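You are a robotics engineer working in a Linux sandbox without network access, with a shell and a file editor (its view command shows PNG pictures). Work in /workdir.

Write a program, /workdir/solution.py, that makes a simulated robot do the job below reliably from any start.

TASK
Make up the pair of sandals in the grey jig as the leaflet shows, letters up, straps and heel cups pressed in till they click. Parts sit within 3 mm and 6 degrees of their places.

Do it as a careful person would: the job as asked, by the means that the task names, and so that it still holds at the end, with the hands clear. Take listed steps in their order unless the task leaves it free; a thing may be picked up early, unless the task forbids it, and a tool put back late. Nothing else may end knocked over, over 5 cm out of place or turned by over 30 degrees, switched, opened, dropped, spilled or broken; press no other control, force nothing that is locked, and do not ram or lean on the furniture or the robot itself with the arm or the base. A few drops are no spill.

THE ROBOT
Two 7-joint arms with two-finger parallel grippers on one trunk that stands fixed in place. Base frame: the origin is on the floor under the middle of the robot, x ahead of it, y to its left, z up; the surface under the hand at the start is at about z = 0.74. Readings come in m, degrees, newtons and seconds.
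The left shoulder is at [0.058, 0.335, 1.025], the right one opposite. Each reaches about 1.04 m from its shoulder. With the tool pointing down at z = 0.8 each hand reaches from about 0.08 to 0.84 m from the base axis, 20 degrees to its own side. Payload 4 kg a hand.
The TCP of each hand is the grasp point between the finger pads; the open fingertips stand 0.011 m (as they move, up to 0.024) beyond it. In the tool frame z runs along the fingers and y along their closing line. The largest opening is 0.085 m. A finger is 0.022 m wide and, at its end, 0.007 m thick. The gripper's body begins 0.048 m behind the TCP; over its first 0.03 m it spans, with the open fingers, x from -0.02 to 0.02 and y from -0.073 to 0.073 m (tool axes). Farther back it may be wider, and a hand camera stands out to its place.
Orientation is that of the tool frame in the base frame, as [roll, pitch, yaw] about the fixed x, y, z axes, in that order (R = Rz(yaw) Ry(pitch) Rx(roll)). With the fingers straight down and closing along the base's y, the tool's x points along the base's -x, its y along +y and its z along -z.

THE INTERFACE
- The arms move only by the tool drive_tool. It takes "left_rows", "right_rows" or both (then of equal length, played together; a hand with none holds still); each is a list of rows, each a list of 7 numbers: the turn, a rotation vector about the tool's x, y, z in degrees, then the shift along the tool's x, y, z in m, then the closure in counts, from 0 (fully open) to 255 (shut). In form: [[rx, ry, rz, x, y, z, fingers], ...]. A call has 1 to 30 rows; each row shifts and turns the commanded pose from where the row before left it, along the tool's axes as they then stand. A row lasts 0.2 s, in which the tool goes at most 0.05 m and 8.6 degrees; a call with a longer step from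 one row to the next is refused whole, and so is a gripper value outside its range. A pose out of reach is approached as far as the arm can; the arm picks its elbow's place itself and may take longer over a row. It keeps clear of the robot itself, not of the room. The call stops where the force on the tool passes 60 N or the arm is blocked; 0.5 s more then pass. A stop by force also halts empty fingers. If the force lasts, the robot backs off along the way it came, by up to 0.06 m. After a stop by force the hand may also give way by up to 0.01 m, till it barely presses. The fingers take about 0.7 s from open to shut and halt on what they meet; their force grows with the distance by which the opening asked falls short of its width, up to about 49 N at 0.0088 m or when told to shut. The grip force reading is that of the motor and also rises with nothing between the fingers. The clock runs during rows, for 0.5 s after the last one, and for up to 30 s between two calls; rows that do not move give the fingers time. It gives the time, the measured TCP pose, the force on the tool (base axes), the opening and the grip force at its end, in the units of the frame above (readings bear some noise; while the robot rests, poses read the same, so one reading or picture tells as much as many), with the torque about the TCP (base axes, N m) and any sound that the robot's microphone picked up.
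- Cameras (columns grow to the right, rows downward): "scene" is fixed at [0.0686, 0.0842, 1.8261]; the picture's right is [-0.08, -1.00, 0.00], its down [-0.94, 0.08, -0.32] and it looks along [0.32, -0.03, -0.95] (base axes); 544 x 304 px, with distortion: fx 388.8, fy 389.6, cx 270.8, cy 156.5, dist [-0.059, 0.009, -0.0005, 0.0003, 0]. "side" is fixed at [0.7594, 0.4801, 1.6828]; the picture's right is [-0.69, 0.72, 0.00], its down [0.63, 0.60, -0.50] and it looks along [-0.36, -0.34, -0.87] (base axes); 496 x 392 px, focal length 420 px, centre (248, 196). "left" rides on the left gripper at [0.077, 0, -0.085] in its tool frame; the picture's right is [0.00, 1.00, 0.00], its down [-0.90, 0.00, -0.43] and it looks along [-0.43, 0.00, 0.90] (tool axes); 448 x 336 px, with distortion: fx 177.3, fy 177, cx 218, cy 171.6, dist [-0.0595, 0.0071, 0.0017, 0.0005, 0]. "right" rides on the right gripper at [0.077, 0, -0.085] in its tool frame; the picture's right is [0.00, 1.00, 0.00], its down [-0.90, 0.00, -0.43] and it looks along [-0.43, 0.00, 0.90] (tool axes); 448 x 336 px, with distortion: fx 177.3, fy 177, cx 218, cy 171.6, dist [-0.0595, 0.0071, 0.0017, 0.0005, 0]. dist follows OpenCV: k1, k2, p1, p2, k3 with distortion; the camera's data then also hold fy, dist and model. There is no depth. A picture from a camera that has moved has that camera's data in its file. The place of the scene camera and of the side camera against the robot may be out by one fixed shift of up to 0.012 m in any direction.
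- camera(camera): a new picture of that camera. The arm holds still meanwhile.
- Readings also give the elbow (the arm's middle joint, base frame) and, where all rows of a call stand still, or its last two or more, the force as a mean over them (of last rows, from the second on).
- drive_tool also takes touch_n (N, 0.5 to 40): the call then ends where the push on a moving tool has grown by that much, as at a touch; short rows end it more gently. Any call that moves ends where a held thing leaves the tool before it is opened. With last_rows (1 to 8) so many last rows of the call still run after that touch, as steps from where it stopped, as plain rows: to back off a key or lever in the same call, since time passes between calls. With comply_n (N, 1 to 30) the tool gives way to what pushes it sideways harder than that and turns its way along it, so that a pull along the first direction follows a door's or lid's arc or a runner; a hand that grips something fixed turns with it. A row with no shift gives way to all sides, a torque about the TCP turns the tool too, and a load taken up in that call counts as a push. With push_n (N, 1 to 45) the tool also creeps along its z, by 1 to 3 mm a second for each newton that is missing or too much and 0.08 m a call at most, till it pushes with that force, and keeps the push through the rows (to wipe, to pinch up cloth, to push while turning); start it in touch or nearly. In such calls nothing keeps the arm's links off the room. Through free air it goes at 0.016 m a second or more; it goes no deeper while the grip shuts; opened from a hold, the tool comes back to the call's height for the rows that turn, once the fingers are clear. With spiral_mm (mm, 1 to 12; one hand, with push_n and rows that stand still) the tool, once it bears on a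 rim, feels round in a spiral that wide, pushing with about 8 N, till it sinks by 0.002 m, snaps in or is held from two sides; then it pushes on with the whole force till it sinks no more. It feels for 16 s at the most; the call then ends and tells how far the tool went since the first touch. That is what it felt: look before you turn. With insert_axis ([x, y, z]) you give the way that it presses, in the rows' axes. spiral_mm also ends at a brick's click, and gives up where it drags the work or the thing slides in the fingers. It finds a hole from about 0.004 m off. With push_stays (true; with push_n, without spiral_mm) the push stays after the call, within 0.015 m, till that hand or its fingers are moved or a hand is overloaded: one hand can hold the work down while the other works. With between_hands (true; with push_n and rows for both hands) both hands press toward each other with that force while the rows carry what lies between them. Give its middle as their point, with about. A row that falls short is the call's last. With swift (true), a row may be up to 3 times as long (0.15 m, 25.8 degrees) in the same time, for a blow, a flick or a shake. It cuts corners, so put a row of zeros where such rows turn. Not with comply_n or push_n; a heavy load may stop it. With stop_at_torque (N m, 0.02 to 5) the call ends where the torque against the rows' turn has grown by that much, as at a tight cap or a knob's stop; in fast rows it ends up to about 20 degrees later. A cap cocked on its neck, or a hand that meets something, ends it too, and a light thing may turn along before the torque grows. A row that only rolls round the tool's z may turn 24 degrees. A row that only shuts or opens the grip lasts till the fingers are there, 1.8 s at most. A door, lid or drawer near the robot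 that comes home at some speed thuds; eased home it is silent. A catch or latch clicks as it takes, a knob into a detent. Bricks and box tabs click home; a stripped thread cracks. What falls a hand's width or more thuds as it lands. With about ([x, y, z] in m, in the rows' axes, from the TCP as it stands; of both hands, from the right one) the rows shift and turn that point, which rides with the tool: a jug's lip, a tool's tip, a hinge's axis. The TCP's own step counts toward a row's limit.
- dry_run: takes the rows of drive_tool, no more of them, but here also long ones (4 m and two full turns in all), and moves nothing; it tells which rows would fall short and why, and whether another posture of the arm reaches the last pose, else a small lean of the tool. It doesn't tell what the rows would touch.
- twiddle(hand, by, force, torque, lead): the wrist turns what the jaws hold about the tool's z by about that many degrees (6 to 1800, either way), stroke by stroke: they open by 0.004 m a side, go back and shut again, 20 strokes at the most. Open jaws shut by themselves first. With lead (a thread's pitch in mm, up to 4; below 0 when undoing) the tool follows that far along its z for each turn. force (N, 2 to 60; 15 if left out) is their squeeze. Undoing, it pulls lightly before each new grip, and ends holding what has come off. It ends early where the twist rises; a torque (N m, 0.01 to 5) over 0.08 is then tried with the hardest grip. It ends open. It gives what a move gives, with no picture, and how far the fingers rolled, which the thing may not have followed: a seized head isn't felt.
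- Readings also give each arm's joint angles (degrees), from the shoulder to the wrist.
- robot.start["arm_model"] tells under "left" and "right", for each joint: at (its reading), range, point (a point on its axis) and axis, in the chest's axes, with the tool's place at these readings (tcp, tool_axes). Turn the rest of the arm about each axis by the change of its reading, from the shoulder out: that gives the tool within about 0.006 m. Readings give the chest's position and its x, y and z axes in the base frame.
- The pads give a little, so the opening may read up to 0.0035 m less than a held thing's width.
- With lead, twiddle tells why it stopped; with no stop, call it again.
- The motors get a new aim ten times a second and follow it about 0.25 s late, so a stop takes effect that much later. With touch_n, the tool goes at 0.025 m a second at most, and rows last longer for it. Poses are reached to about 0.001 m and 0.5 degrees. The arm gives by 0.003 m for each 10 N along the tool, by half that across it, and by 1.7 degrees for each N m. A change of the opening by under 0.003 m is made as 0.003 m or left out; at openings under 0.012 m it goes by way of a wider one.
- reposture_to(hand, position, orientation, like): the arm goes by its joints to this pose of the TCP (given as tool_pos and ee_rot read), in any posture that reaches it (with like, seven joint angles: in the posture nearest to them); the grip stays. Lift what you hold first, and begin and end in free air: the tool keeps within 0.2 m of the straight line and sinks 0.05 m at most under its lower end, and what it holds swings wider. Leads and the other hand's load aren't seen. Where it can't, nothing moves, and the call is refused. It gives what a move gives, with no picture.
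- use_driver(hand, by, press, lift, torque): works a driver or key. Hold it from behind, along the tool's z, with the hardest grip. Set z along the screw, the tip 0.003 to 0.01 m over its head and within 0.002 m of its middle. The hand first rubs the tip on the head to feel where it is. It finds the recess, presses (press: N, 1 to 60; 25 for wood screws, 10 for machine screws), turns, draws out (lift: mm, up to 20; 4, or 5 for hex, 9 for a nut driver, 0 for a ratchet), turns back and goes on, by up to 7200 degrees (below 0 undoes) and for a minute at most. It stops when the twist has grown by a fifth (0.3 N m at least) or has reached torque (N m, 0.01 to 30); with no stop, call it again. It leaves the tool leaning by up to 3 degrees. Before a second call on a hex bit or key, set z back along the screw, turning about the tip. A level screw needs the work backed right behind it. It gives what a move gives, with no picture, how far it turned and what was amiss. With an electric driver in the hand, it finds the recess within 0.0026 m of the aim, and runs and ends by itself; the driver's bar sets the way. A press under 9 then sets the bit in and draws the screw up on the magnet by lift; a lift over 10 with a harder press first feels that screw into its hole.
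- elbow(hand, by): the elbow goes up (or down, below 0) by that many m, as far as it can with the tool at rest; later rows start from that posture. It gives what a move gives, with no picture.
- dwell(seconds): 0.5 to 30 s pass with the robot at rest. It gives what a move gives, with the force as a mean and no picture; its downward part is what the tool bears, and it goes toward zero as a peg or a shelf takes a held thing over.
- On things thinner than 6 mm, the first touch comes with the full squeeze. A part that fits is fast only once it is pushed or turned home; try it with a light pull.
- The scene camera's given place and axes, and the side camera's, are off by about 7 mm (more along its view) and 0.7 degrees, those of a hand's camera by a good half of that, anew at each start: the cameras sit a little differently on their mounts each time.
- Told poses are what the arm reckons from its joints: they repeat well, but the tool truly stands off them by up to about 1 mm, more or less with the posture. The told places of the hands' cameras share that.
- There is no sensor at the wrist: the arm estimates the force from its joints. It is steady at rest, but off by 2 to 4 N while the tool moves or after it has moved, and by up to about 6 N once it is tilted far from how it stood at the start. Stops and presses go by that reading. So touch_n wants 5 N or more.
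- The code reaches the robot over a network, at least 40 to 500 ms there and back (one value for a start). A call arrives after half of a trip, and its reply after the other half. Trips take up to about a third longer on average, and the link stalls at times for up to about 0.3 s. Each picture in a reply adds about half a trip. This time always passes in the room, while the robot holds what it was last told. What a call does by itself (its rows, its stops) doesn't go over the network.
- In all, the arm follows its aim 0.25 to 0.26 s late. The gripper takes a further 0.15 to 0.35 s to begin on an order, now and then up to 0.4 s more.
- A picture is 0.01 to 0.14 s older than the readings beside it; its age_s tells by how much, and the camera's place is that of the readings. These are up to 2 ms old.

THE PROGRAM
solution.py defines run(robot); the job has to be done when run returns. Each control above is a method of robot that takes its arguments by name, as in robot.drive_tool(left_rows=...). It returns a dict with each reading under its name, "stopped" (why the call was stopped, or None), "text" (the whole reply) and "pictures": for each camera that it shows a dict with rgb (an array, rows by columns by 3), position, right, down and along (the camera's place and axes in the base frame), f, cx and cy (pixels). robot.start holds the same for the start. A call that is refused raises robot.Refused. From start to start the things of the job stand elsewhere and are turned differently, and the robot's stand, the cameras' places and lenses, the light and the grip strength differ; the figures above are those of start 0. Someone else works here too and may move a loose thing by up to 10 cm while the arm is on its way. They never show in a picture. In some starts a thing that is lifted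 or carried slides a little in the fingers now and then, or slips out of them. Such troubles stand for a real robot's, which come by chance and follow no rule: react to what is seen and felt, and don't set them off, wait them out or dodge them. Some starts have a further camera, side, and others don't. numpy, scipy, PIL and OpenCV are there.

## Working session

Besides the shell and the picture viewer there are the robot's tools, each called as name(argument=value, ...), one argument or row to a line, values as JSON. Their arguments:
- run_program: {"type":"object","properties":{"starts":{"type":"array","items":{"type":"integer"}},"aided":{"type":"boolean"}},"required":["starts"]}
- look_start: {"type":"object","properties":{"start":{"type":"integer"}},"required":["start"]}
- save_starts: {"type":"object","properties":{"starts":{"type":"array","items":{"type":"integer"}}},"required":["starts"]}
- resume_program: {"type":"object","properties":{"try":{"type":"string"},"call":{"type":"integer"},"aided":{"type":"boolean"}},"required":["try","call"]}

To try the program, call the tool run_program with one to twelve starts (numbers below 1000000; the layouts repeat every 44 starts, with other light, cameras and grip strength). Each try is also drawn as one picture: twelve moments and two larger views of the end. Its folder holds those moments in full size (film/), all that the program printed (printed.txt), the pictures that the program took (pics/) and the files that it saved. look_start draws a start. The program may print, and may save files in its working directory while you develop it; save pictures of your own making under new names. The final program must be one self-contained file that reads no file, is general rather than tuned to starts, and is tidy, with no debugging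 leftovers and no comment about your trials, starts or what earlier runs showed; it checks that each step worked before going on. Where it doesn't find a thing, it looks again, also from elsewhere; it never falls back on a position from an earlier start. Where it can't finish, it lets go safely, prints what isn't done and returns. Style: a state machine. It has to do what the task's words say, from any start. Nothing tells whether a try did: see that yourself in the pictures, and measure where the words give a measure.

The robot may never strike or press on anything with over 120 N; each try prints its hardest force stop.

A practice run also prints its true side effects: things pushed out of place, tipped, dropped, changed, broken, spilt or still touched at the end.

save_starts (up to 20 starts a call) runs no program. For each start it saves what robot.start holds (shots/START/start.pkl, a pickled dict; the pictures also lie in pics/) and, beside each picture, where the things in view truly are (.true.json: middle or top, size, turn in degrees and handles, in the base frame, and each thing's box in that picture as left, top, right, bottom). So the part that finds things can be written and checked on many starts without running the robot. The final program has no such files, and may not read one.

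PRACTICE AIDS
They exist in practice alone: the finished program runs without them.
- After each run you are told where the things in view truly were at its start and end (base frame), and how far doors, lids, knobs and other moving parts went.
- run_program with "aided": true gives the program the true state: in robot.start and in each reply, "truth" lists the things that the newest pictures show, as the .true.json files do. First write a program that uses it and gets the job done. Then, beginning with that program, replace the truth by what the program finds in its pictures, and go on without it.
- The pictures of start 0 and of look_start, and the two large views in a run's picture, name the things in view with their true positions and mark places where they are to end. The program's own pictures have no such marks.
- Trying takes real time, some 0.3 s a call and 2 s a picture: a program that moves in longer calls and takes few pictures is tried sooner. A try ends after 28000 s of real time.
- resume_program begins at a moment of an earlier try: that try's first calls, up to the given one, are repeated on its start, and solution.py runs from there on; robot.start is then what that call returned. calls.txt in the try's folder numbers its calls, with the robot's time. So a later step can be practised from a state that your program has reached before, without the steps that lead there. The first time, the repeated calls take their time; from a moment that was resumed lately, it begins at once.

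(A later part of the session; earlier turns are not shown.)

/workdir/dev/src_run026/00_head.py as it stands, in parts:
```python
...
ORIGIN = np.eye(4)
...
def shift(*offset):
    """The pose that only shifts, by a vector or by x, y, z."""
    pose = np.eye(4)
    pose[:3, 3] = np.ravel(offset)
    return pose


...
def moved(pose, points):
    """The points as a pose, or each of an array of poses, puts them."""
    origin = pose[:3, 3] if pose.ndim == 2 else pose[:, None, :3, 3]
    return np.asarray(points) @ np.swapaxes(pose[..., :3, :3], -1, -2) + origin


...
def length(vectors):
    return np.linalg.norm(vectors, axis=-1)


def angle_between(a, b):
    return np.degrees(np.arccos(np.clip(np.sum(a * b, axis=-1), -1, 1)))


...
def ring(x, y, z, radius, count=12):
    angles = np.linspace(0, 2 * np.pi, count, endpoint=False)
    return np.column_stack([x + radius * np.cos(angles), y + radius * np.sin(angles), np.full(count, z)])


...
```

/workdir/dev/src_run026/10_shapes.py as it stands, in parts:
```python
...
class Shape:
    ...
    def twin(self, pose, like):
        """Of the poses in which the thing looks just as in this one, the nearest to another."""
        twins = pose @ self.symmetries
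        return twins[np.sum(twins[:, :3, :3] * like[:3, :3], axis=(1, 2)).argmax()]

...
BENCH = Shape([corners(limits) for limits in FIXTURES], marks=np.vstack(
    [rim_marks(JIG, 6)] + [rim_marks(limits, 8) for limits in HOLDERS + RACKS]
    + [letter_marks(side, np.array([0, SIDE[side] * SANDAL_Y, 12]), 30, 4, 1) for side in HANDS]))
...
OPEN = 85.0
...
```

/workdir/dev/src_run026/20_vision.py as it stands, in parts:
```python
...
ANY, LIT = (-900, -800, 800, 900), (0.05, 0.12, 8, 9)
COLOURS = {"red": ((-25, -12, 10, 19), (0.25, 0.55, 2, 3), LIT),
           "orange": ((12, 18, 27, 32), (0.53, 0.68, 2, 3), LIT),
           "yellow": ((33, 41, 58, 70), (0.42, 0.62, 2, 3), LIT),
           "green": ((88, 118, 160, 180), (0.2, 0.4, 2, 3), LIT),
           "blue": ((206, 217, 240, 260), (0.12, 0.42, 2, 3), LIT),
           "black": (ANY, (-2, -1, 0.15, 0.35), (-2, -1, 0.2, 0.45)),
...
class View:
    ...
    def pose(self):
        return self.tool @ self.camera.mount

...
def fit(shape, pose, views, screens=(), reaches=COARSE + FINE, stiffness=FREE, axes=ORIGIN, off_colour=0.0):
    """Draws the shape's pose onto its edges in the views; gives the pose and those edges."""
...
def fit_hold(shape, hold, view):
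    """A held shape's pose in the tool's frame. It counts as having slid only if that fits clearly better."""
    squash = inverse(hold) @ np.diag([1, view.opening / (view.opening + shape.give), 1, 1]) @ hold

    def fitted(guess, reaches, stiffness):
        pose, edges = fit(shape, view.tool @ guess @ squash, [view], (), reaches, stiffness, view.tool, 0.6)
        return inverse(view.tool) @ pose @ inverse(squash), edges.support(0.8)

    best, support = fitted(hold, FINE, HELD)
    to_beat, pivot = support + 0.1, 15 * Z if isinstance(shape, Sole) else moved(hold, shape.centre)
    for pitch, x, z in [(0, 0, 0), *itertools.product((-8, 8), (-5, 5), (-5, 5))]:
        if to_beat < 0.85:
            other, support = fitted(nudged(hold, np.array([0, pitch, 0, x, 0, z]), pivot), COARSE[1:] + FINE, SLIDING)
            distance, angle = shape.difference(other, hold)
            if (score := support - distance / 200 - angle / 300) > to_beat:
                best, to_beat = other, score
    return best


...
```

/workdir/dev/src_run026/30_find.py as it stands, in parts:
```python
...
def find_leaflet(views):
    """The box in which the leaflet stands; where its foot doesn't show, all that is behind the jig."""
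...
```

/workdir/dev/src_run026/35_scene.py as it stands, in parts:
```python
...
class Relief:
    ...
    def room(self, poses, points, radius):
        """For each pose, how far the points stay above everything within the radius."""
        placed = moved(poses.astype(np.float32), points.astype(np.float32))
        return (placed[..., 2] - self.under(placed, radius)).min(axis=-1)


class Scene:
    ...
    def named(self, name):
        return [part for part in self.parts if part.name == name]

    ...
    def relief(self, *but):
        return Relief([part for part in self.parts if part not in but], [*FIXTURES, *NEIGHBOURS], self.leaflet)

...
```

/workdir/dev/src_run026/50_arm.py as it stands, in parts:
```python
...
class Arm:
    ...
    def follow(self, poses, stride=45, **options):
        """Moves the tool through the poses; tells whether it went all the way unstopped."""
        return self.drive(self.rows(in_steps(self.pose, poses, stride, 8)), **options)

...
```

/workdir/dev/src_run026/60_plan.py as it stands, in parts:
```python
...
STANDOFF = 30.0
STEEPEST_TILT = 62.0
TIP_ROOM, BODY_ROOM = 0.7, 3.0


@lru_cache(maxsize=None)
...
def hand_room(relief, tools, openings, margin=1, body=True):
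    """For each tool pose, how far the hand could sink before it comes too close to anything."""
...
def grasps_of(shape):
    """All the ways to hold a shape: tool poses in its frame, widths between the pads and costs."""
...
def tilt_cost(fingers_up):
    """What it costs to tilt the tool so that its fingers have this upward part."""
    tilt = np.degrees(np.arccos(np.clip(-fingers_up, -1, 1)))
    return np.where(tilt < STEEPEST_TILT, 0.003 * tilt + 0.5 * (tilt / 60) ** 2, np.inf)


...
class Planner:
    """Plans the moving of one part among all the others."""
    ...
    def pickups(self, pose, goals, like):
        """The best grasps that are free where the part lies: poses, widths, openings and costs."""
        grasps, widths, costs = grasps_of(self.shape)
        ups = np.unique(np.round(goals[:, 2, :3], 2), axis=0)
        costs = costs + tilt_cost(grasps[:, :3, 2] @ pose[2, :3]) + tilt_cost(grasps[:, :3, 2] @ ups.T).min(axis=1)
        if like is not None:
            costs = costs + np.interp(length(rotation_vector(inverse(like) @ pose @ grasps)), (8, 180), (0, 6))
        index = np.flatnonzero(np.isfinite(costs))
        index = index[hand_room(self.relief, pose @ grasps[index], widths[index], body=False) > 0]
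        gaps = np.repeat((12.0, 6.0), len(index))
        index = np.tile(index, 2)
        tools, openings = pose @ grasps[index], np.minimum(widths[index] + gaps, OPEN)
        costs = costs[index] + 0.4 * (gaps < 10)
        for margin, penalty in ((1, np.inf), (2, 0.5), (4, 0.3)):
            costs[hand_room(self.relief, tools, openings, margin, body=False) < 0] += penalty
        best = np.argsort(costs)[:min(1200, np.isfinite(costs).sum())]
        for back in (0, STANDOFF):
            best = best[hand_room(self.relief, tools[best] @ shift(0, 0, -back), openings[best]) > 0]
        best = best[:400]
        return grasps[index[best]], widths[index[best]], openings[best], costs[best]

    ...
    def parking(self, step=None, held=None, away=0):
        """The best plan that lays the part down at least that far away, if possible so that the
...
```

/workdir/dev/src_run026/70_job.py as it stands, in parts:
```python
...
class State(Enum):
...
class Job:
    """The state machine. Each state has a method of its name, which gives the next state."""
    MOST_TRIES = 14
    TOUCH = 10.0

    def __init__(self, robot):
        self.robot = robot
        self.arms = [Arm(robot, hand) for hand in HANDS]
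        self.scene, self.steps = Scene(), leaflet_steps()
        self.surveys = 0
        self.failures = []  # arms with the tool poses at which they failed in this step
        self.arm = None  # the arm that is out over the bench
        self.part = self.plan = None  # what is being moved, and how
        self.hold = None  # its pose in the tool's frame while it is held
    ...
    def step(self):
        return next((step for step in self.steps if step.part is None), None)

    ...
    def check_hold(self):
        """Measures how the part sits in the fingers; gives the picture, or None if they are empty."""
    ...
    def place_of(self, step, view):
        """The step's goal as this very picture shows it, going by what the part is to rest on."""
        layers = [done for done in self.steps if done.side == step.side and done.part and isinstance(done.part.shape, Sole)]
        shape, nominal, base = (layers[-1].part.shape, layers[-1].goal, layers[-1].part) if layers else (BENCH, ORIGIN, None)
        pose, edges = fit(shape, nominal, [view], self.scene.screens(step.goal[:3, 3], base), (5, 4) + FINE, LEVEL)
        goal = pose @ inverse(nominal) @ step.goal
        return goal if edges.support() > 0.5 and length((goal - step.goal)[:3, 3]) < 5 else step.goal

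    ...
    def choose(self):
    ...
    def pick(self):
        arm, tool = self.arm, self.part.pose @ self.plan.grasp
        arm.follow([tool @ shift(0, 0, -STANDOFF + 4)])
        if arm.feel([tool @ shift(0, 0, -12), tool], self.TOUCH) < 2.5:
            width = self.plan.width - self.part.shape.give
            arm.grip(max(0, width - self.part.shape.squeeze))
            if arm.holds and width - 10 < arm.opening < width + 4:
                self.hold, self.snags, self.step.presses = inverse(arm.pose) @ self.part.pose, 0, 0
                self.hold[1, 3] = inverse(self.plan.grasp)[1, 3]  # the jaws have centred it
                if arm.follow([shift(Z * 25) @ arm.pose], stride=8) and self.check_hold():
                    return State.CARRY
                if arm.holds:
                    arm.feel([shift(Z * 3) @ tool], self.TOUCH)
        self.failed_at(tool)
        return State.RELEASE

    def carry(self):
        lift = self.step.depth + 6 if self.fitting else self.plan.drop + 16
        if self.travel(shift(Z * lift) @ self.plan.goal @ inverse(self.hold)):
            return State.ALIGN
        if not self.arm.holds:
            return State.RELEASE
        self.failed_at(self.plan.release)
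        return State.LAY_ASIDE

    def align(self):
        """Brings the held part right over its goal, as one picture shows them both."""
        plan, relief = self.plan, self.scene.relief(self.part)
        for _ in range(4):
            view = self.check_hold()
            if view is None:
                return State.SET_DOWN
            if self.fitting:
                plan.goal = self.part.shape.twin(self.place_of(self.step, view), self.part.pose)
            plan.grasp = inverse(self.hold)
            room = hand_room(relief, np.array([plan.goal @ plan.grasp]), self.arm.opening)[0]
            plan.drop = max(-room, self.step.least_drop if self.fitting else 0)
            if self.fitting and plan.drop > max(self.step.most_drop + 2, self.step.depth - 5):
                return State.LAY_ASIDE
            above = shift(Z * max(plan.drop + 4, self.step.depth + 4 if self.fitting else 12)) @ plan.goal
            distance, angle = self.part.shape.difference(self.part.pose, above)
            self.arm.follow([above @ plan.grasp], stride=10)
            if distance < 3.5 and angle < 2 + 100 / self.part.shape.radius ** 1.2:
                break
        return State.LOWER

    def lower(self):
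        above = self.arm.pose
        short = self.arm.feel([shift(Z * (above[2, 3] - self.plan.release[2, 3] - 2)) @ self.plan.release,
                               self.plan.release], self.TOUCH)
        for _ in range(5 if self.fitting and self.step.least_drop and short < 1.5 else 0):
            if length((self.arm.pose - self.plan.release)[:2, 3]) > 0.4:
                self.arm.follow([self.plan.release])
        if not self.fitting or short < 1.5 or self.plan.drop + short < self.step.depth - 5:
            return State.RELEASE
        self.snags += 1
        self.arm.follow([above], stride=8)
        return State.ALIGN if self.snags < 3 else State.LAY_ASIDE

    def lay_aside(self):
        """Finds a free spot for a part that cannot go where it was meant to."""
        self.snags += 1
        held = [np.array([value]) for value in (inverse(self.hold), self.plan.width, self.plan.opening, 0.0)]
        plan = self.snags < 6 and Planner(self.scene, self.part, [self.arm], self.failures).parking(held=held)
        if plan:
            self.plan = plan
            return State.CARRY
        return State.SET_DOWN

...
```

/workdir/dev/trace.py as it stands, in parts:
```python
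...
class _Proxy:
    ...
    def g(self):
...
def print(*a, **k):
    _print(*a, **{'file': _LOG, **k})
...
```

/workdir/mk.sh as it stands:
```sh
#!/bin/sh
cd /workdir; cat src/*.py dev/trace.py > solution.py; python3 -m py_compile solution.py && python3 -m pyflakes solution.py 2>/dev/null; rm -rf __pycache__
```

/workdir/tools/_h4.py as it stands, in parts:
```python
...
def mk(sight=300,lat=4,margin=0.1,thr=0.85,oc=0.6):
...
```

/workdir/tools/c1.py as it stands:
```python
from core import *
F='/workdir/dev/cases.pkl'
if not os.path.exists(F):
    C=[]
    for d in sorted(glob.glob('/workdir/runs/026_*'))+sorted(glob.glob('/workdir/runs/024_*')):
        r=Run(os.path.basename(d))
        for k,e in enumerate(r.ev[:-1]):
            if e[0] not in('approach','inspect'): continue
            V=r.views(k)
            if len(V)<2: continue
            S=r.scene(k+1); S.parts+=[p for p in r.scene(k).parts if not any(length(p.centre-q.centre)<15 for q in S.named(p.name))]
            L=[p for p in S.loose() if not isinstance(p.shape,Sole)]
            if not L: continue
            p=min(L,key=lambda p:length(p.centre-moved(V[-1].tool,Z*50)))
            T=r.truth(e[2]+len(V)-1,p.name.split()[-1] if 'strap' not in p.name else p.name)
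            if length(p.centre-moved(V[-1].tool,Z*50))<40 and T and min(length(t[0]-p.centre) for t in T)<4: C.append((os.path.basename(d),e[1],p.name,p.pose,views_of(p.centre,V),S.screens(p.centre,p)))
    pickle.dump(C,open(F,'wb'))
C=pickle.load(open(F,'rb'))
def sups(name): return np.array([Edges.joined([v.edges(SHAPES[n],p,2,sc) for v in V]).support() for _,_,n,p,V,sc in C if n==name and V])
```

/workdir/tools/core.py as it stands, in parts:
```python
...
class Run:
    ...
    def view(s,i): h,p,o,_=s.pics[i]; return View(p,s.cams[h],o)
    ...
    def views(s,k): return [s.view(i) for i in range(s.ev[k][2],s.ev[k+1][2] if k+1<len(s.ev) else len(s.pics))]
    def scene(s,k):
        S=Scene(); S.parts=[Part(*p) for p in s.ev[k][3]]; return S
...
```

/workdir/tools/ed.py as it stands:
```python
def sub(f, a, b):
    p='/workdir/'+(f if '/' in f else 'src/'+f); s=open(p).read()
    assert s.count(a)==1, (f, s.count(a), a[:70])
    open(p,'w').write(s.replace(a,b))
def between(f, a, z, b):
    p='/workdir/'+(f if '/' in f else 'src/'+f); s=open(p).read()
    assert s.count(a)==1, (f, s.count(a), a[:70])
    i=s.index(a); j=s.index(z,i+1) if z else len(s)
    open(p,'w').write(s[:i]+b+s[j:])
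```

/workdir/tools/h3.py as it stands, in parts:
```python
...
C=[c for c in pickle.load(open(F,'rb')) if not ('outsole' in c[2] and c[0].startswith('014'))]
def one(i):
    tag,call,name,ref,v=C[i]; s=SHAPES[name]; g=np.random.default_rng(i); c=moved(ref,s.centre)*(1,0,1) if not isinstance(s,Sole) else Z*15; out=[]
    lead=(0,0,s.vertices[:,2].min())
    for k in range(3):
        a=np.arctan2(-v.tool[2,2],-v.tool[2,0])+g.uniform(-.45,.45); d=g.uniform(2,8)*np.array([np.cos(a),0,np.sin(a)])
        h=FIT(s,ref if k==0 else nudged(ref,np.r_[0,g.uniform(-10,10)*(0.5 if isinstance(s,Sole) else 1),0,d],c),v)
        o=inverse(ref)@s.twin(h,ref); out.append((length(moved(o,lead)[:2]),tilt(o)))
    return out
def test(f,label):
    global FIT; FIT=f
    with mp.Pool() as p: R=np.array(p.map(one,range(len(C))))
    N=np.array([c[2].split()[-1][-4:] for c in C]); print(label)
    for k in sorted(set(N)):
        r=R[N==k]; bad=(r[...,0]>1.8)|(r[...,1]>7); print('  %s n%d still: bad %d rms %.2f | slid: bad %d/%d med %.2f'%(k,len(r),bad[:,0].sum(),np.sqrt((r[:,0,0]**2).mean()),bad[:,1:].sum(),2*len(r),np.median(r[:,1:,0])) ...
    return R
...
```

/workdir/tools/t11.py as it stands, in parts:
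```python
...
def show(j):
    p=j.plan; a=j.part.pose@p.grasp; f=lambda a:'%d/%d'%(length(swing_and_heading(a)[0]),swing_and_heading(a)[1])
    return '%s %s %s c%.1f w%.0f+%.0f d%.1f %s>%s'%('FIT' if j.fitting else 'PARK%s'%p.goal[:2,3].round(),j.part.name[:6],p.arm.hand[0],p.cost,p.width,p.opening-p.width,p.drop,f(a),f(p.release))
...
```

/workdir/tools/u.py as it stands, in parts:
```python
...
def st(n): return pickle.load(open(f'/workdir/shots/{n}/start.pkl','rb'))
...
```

View /workdir/v/a.png

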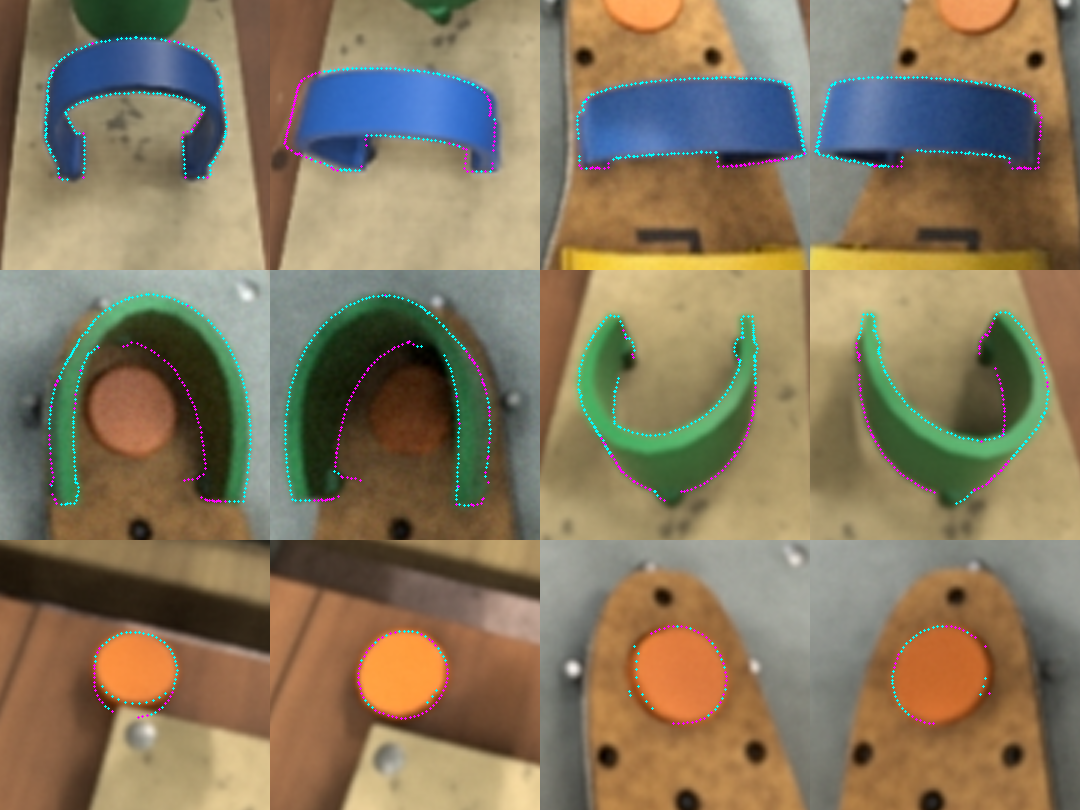

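```bash
cd /workdir/tools; python3 - <<'EOF'
from ed import *
sub('20_vision.py','"red": ((-25, -12, 10, 19)','"red": ((-25, -12, 5.5, 17)')
sub('70_job.py','''                if arm.follow([shift(Z * 25) @ arm.pose], stride=8) and self.check_hold():
''','''                if arm.follow([shift(Z * 25) @ arm.pose], stride=8) and arm.holds:
''')
sub('70_job.py','lift = self.step.depth + 6 if','lift = self.step.depth + 9 if')
sub('70_job.py','''plan.goal = self.part.shape.twin(self.place_of(self.step, view), self.part.pose)''',
'''place = shift(self.SEARCH[self.snags]) @ self.place_of(self.step, view)
                plan.goal = self.part.shape.twin(place, self.part.pose)''')
sub('70_job.py','''    TOUCH = 10.0
''','''    TOUCH = 10.0
    SEARCH = np.vstack([0 * Z, ring(0, 0, 0, -1.5, 4)[[0, 2, 1, 3]], ring(0, 0, 0, 3, 8)])  # aims after each snag
''')
sub('70_job.py','return State.ALIGN if self.snags < 3 else','return State.ALIGN if self.snags < len(self.SEARCH) else')
sub('70_job.py','''        plan = self.snags < 6 and Planner(self.scene, self.part, [self.arm], self.failures).parking(held=held)
''','''        planner = Planner(self.scene, self.part, [self.arm], self.failures)
        plan = self.snags < len(self.SEARCH) + 4 and planner.parking(held=held)
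''')
between('70_job.py','''        """The step's goal as this very picture''','        pose, edges = fit(shape, nominal','''        """The step's goal as this very picture shows it, going by the footbed or else by the jig."""
        base = next((part for part in self.scene.named(f"{step.side} footbed") if part.fitted), None)
        shape, nominal = (base.shape, base.pose) if base else (BENCH, ORIGIN)
''')
EOF
./P <<'EOF'
from c1 import *
def t(name,col,*ks):
    old=COLOURS[col]
    for k in (old,)+ks:
        COLOURS[col]=k; s=np.sort(sups(name)); print(col,k[:2],len(s),s[:5],np.median(s).round(2))
    COLOURS[col]=old
t('heel cup','green',((65,105,160,180),(.2,.4,2,3),LIT),((55,110,160,180),(.15,.35,2,3),LIT),((60,100,160,180),(.12,.35,2,3),LIT),((55,90,160,180),(.2,.4,2,3),LIT))
t('cushion','orange',((10,17,28,34),(.53,.68,2,3),LIT),((12,18,29,34),(.5,.68,2,3),LIT),((12,18,27,32),(.48,.66,2,3),LIT))
t('yellow strap','yellow',((31,41,58,70),(.42,.62,2,3),LIT),((33,41,58,70),(.45,.7,2,3),LIT),((35,43,58,70),(.42,.62,2,3),LIT))
EOF
cat >> core.py <<'EOF'
def job_at(r,call):
    class R: start=st(0)
    k=r.at(call); j=Job(R()); j.scene=r.scene(k); j.scene.leaflet=find_leaflet(r.views(0)[2:])
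    for a in j.arms: a.camera=r.cams[a.hand]
    for p in j.scene.parts:
        if p.fitted: next(s for s in j.steps if s.name==p.name and length((s.goal-p.pose)[:3,3])<9).part=p
    return j
EOF
./P <<'EOF'
for tag,call,at in (('026_start17',505,(-66,-61,34)),('026_start28',432,(-68,-186,11)),('026_start28',475,(-68,-186,11))):
    j=job_at(Run(tag),call); p=min(j.scene.named('cushion'),key=lambda p:length(p.centre-at)); P=Planner(j.scene,p,j.arms,[]); g,w,c=grasps_of(p.shape); t=p.pose@g; ok=np.isfinite(tilt_cost(t[:,2,2])); t,w=t[ok],w[ok]
    a=hand_room(P.relief,t,w,body=False); b=hand_room(P.relief,t,w+6); tl=angle_between(t[:,:3,2],-Z)
    print(tag,p.centre,p.pose[:3,2],len(t),np.sort(a)[::-1][:5],np.sort(np.minimum(a,b))[::-1][[0,5,20,50]],'sunk',-P.relief.room(p.pose,p.shape.cloud,0))
EOF
```

```text
green ((88, 118, 160, 180), (0.2, 0.4, 2, 3)) 85 [0.63 0.63 0.67 0.67 0.67] 0.74
green ((65, 105, 160, 180), (0.2, 0.4, 2, 3)) 85 [0.7  0.75 0.76 0.76 0.76] 0.85
green ((55, 110, 160, 180), (0.15, 0.35, 2, 3)) 85 [0.77 0.8  0.81 0.82 0.82] 0.88
green ((60, 100, 160, 180), (0.12, 0.35, 2, 3)) 85 [0.78 0.81 0.81 0.82 0.82] 0.88
green ((55, 90, 160, 180), (0.2, 0.4, 2, 3)) 85 [0.76 0.8  0.82 0.82 0.82] 0.89
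orange ((12, 18, 27, 32), (0.53, 0.68, 2, 3)) 108 [0.55 0.55 0.6  0.61 0.65] 0.84
orange ((10, 17, 28, 34), (0.53, 0.68, 2, 3)) 108 [0.34 0.36 0.41 0.48 0.48] 0.78
orange ((12, 18, 29, 34), (0.5, 0.68, 2, 3)) 108 [0.28 0.31 0.33 0.37 0.37] 0.75
orange ((12, 18, 27, 32), (0.48, 0.66, 2, 3)) 108 [0.4  0.43 0.45 0.55 0.59] 0.8
yellow ((33, 41, 58, 70), (0.42, 0.62, 2, 3)) 113 [0.66 0.68 0.68 0.72 0.73] 0.88
yellow ((31, 41, 58, 70), (0.42, 0.62, 2, 3)) 113 [0.62 0.65 0.66 0.66 0.69] 0.87
yellow ((33, 41, 58, 70), (0.45, 0.7, 2, 3)) 113 [0.61 0.64 0.65 0.65 0.67] 0.86
yellow ((35, 43, 58, 70), (0.42, 0.62, 2, 3)) 113 [0.68 0.69 0.73 0.74 0.75] 0.87
026_start17 [-66.77 -61.24  33.88] [ 0.43 -0.19  0.88] 9940 [-0.18 -0.18 -0.3  -0.3  -0.43] [-0.18 -0.43 -1.3  -1.87] sunk 7.589657
026_start28 [ -67.86 -186.56   11.25] [-1.   -0.05 -0.04] 5880 [2.77 2.77 2.01 2.01 0.29] [-0.09 -1.34 -2.09 -2.7 ] sunk 0.7812214
026_start28 [ -68.07 -186.23   10.8 ] [-0.99  0.07  0.11] 5950 [ 0.24  0.24 -0.31 -0.31 -0.51] [-0.57 -1.33 -2.25 -3.38] sunk 15.5228195
```

```bash
cd /workdir/tools; python3 - <<'EOF'
from ed import *
sub('20_vision.py','"green": ((88, 118, 160, 180), (0.2, 0.4, 2, 3)','"green": ((60, 105, 160, 180), (0.17, 0.37, 2, 3)')
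sub('20_vision.py','"yellow": ((33, 41, 58, 70)','"yellow": ((34, 42, 58, 70)')
sub('20_vision.py','''            if (score := support - distance / 200 - angle / 300) > to_beat:
''','''            rise = moved(view.tool @ (other - hold), shape.centre)[2]
            if (score := support - distance / 200 - angle / 300 - max(0, rise - 1.5) / 15) > to_beat:
''')
sub('60_plan.py','''TIP_ROOM, BODY_ROOM = 0.7, 3.0
''','''TIP_ROOM, BODY_ROOM = 0.7, 3.0
BRUSH = 1.8  # how much of that room a grasp may lack where there is no better one
''')
between('60_plan.py','        index = index[hand_room(self.relief, pose @ grasps[index]','        best = best[:400]','''        room = hand_room(self.relief, pose @ grasps[index], widths[index], body=False)
        costs[index] += 2.0 * (room < 0)
        index = np.tile(index[room > -BRUSH], 2)
        gaps = np.repeat((12.0, 6.0), len(index) // 2)
        tools, openings = pose @ grasps[index], np.minimum(widths[index] + gaps, OPEN)
        costs = costs[index] + 0.4 * (gaps < 10)
        for margin, least, penalty in ((1, -BRUSH, np.inf), (1, 0, 3.0), (2, 0, 0.5), (4, 0, 0.3)):
            costs[hand_room(self.relief, tools, openings, margin, body=False) < least] += penalty
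        best = np.argsort(costs)[:min(1200, np.isfinite(costs).sum())]
        for back in (0, STANDOFF):
            best = best[hand_room(self.relief, tools[best] @ shift(0, 0, -back), openings[best]) > -BRUSH]
''')
EOF
./P <<'EOF' &
from c1 import *
def t(name,col,*ks):
    old=COLOURS[col]
    for k in (old,)+ks:
        COLOURS[col]=k; s=np.sort(sups(name)); print(col,k[:2],len(s),s[:5],np.median(s).round(2))
    COLOURS[col]=old
t('cushion','orange',((12,18,26,31),(.53,.68,2,3),LIT),((12,18,27,32),(.56,.72,2,3),LIT),((12,18,26,31),(.56,.72,2,3),LIT),((12,18,25,31),(.54,.74,2,3),LIT))
from t11 import show
for tag,call in (('026_start17',505),('026_start28',432),('026_start28',475)):
    j=job_at(Run(tag),call); t=time.time(); s=j.choose(); print(s,s is State.APPROACH and show(j),time.time()-t)
EOF
./P <<'EOF'
from h3 import *
test(fit_hold,'new')
EOF
wait
```

```text
orange ((12, 18, 27, 32), (0.53, 0.68, 2, 3)) 108 [0.55 0.55 0.6  0.61 0.65] 0.84
orange ((12, 18, 26, 31), (0.53, 0.68, 2, 3)) 108 [0.51 0.62 0.62 0.66 0.7 ] 0.88
orange ((12, 18, 27, 32), (0.56, 0.72, 2, 3)) 108 [0.64 0.68 0.68 0.68 0.7 ] 0.87
orange ((12, 18, 26, 31), (0.56, 0.72, 2, 3)) 108 [0.62 0.67 0.68 0.68 0.72] 0.9
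orange ((12, 18, 25, 31), (0.54, 0.74, 2, 3)) 108 [0.55 0.67 0.68 0.68 0.74] 0.9
State.APPROACH PARK[-148.  -47.] cushio r c3.9 w24+12 d0.1 2/159>30/-105 8.993029594421387
State.APPROACH PARK[-108. -192.] cushio r c7.6 w24+12 d-0.0 21/5>30/60 28.81040859222412
State.APPROACH PARK[  31. -187.] cushio r c10.3 w24+12 d2.6 36/-3>59/90 4.899017572402954
new
  cup n82 still: bad 13 rms 1.06 | slid: bad 80/164 med 1.73
  hion n35 still: bad 0 rms 0.22 | slid: bad 39/70 med 1.79
  sole n47 still: bad 0 rms 0.24 | slid: bad 8/94 med 0.57
  trap n153 still: bad 2 rms 0.70 | slid: bad 80/306 med 0.86
```

```bash
cd /workdir/tools; python3 - <<'EOF'
from ed import *
sub('20_vision.py','"orange": ((12, 18, 27, 32), (0.53, 0.68, 2, 3)','"orange": ((12, 18, 26.5, 31.5), (0.55, 0.71, 2, 3)')
sub('tools/h3.py',"d=g.uniform(2,8)*","d=-g.uniform(2,8)*")
sub('tools/_h4.py',"if (score := support - distance / 200 - angle / 300)","rise = moved(view.tool @ (other - hold), shape.centre)[2]\n                if (score := support - distance / 200 - angle / 300 - max(0,rise-1.5)/15)")
EOF
time ./P <<'EOF'
from _h4 import *
R=test(fit_hold,'now'); print([(C[i][0],C[i][1],C[i][2],R[i,0].round(1)) for i in np.flatnonzero(R[:,0,0]>2.3)])
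R=test(mk(lat=2),'lat2'); print([(C[i][0],C[i][1],C[i][2],R[i,0].round(1)) for i in np.flatnonzero(R[:,0,0]>2.3)])
test(mk(lat=6),'lat6')
test(mk(lat=6,sight=25,thr=.9),'lat6 s25')
EOF
```

```text
now
  cup n82 still: bad 13 rms 1.06 | slid: bad 36/164 med 0.90
  hion n35 still: bad 0 rms 0.16 | slid: bad 26/70 med 1.60
  sole n47 still: bad 0 rms 0.24 | slid: bad 4/94 med 0.35
  trap n153 still: bad 2 rms 0.70 | slid: bad 39/306 med 0.61
[('024_start2', 868, 'heel cup', array([2.5, 0.2])), ('024_start22', 797, 'heel cup', array([2.6, 0.6])), ('024_start32', 836, 'heel cup', array([2.6, 0.5])), ('024_start39', 828, 'heel cup', array([2.6, 1.5])), ('026_start15', 568, 'yellow strap', array([2.4, 4.2])), ('026_start15', 819, 'heel cup', array([3.5, 0.9])), ('026_start17', 1130, 'heel cup', array([2.5, 0.5])), ('026_start25', 585, 'yellow strap', array([7.6, 5.8])), ('026_start28', 959, 'heel cup', array([2.6, 0.7])), ('026_start36', 799, 'heel cup', array([3.2, 0.8])), ('026_start6', 796, 'heel cup', array([2.5, 1.8]))]
lat2
  cup n82 still: bad 18 rms 1.16 | slid: bad 35/164 med 0.99
  hion n35 still: bad 1 rms 0.77 | slid: bad 27/70 med 1.24
  sole n47 still: bad 0 rms 0.21 | slid: bad 2/94 med 0.34
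  trap n153 still: bad 1 rms 0.33 | slid: bad 33/306 med 0.60
[('024_start17', 411, 'cushion', array([4.4, 6. ])), ('024_start39', 778, 'heel cup', array([2.7, 1.5])), ('024_start39', 828, 'heel cup', array([2.4, 1.6])), ('026_start15', 767, 'heel cup', array([2.4, 0.6])), ('026_start15', 819, 'heel cup', array([3. , 1.1])), ('026_start28', 1011, 'heel cup', array([2.4, 1.2])), ('026_start36', 799, 'heel cup', array([2.5, 1.3]))]
lat6
  cup n82 still: bad 8 rms 0.95 | slid: bad 48/164 med 1.14
  hion n35 still: bad 1 rms 0.77 | slid: bad 25/70 med 1.32
  sole n47 still: bad 0 rms 0.16 | slid: bad 8/94 med 0.44
  trap n153 still: bad 1 rms 0.63 | slid: bad 55/306 med 0.79
lat6 s25
  cup n82 still: bad 7 rms 0.82 | slid: bad 49/164 med 1.14
  hion n35 still: bad 1 rms 0.77 | slid: bad 26/70 med 1.32
  sole n47 still: bad 0 rms 0.16 | slid: bad 8/94 med 0.42
  trap n153 still: bad 1 rms 0.63 | slid: bad 55/306 med 0.79
real	5m21.671s
user	10m29.833s
sys	0m1.719s
```

```bash
cd /workdir; ./mk.sh
```

```text
(no output)
```

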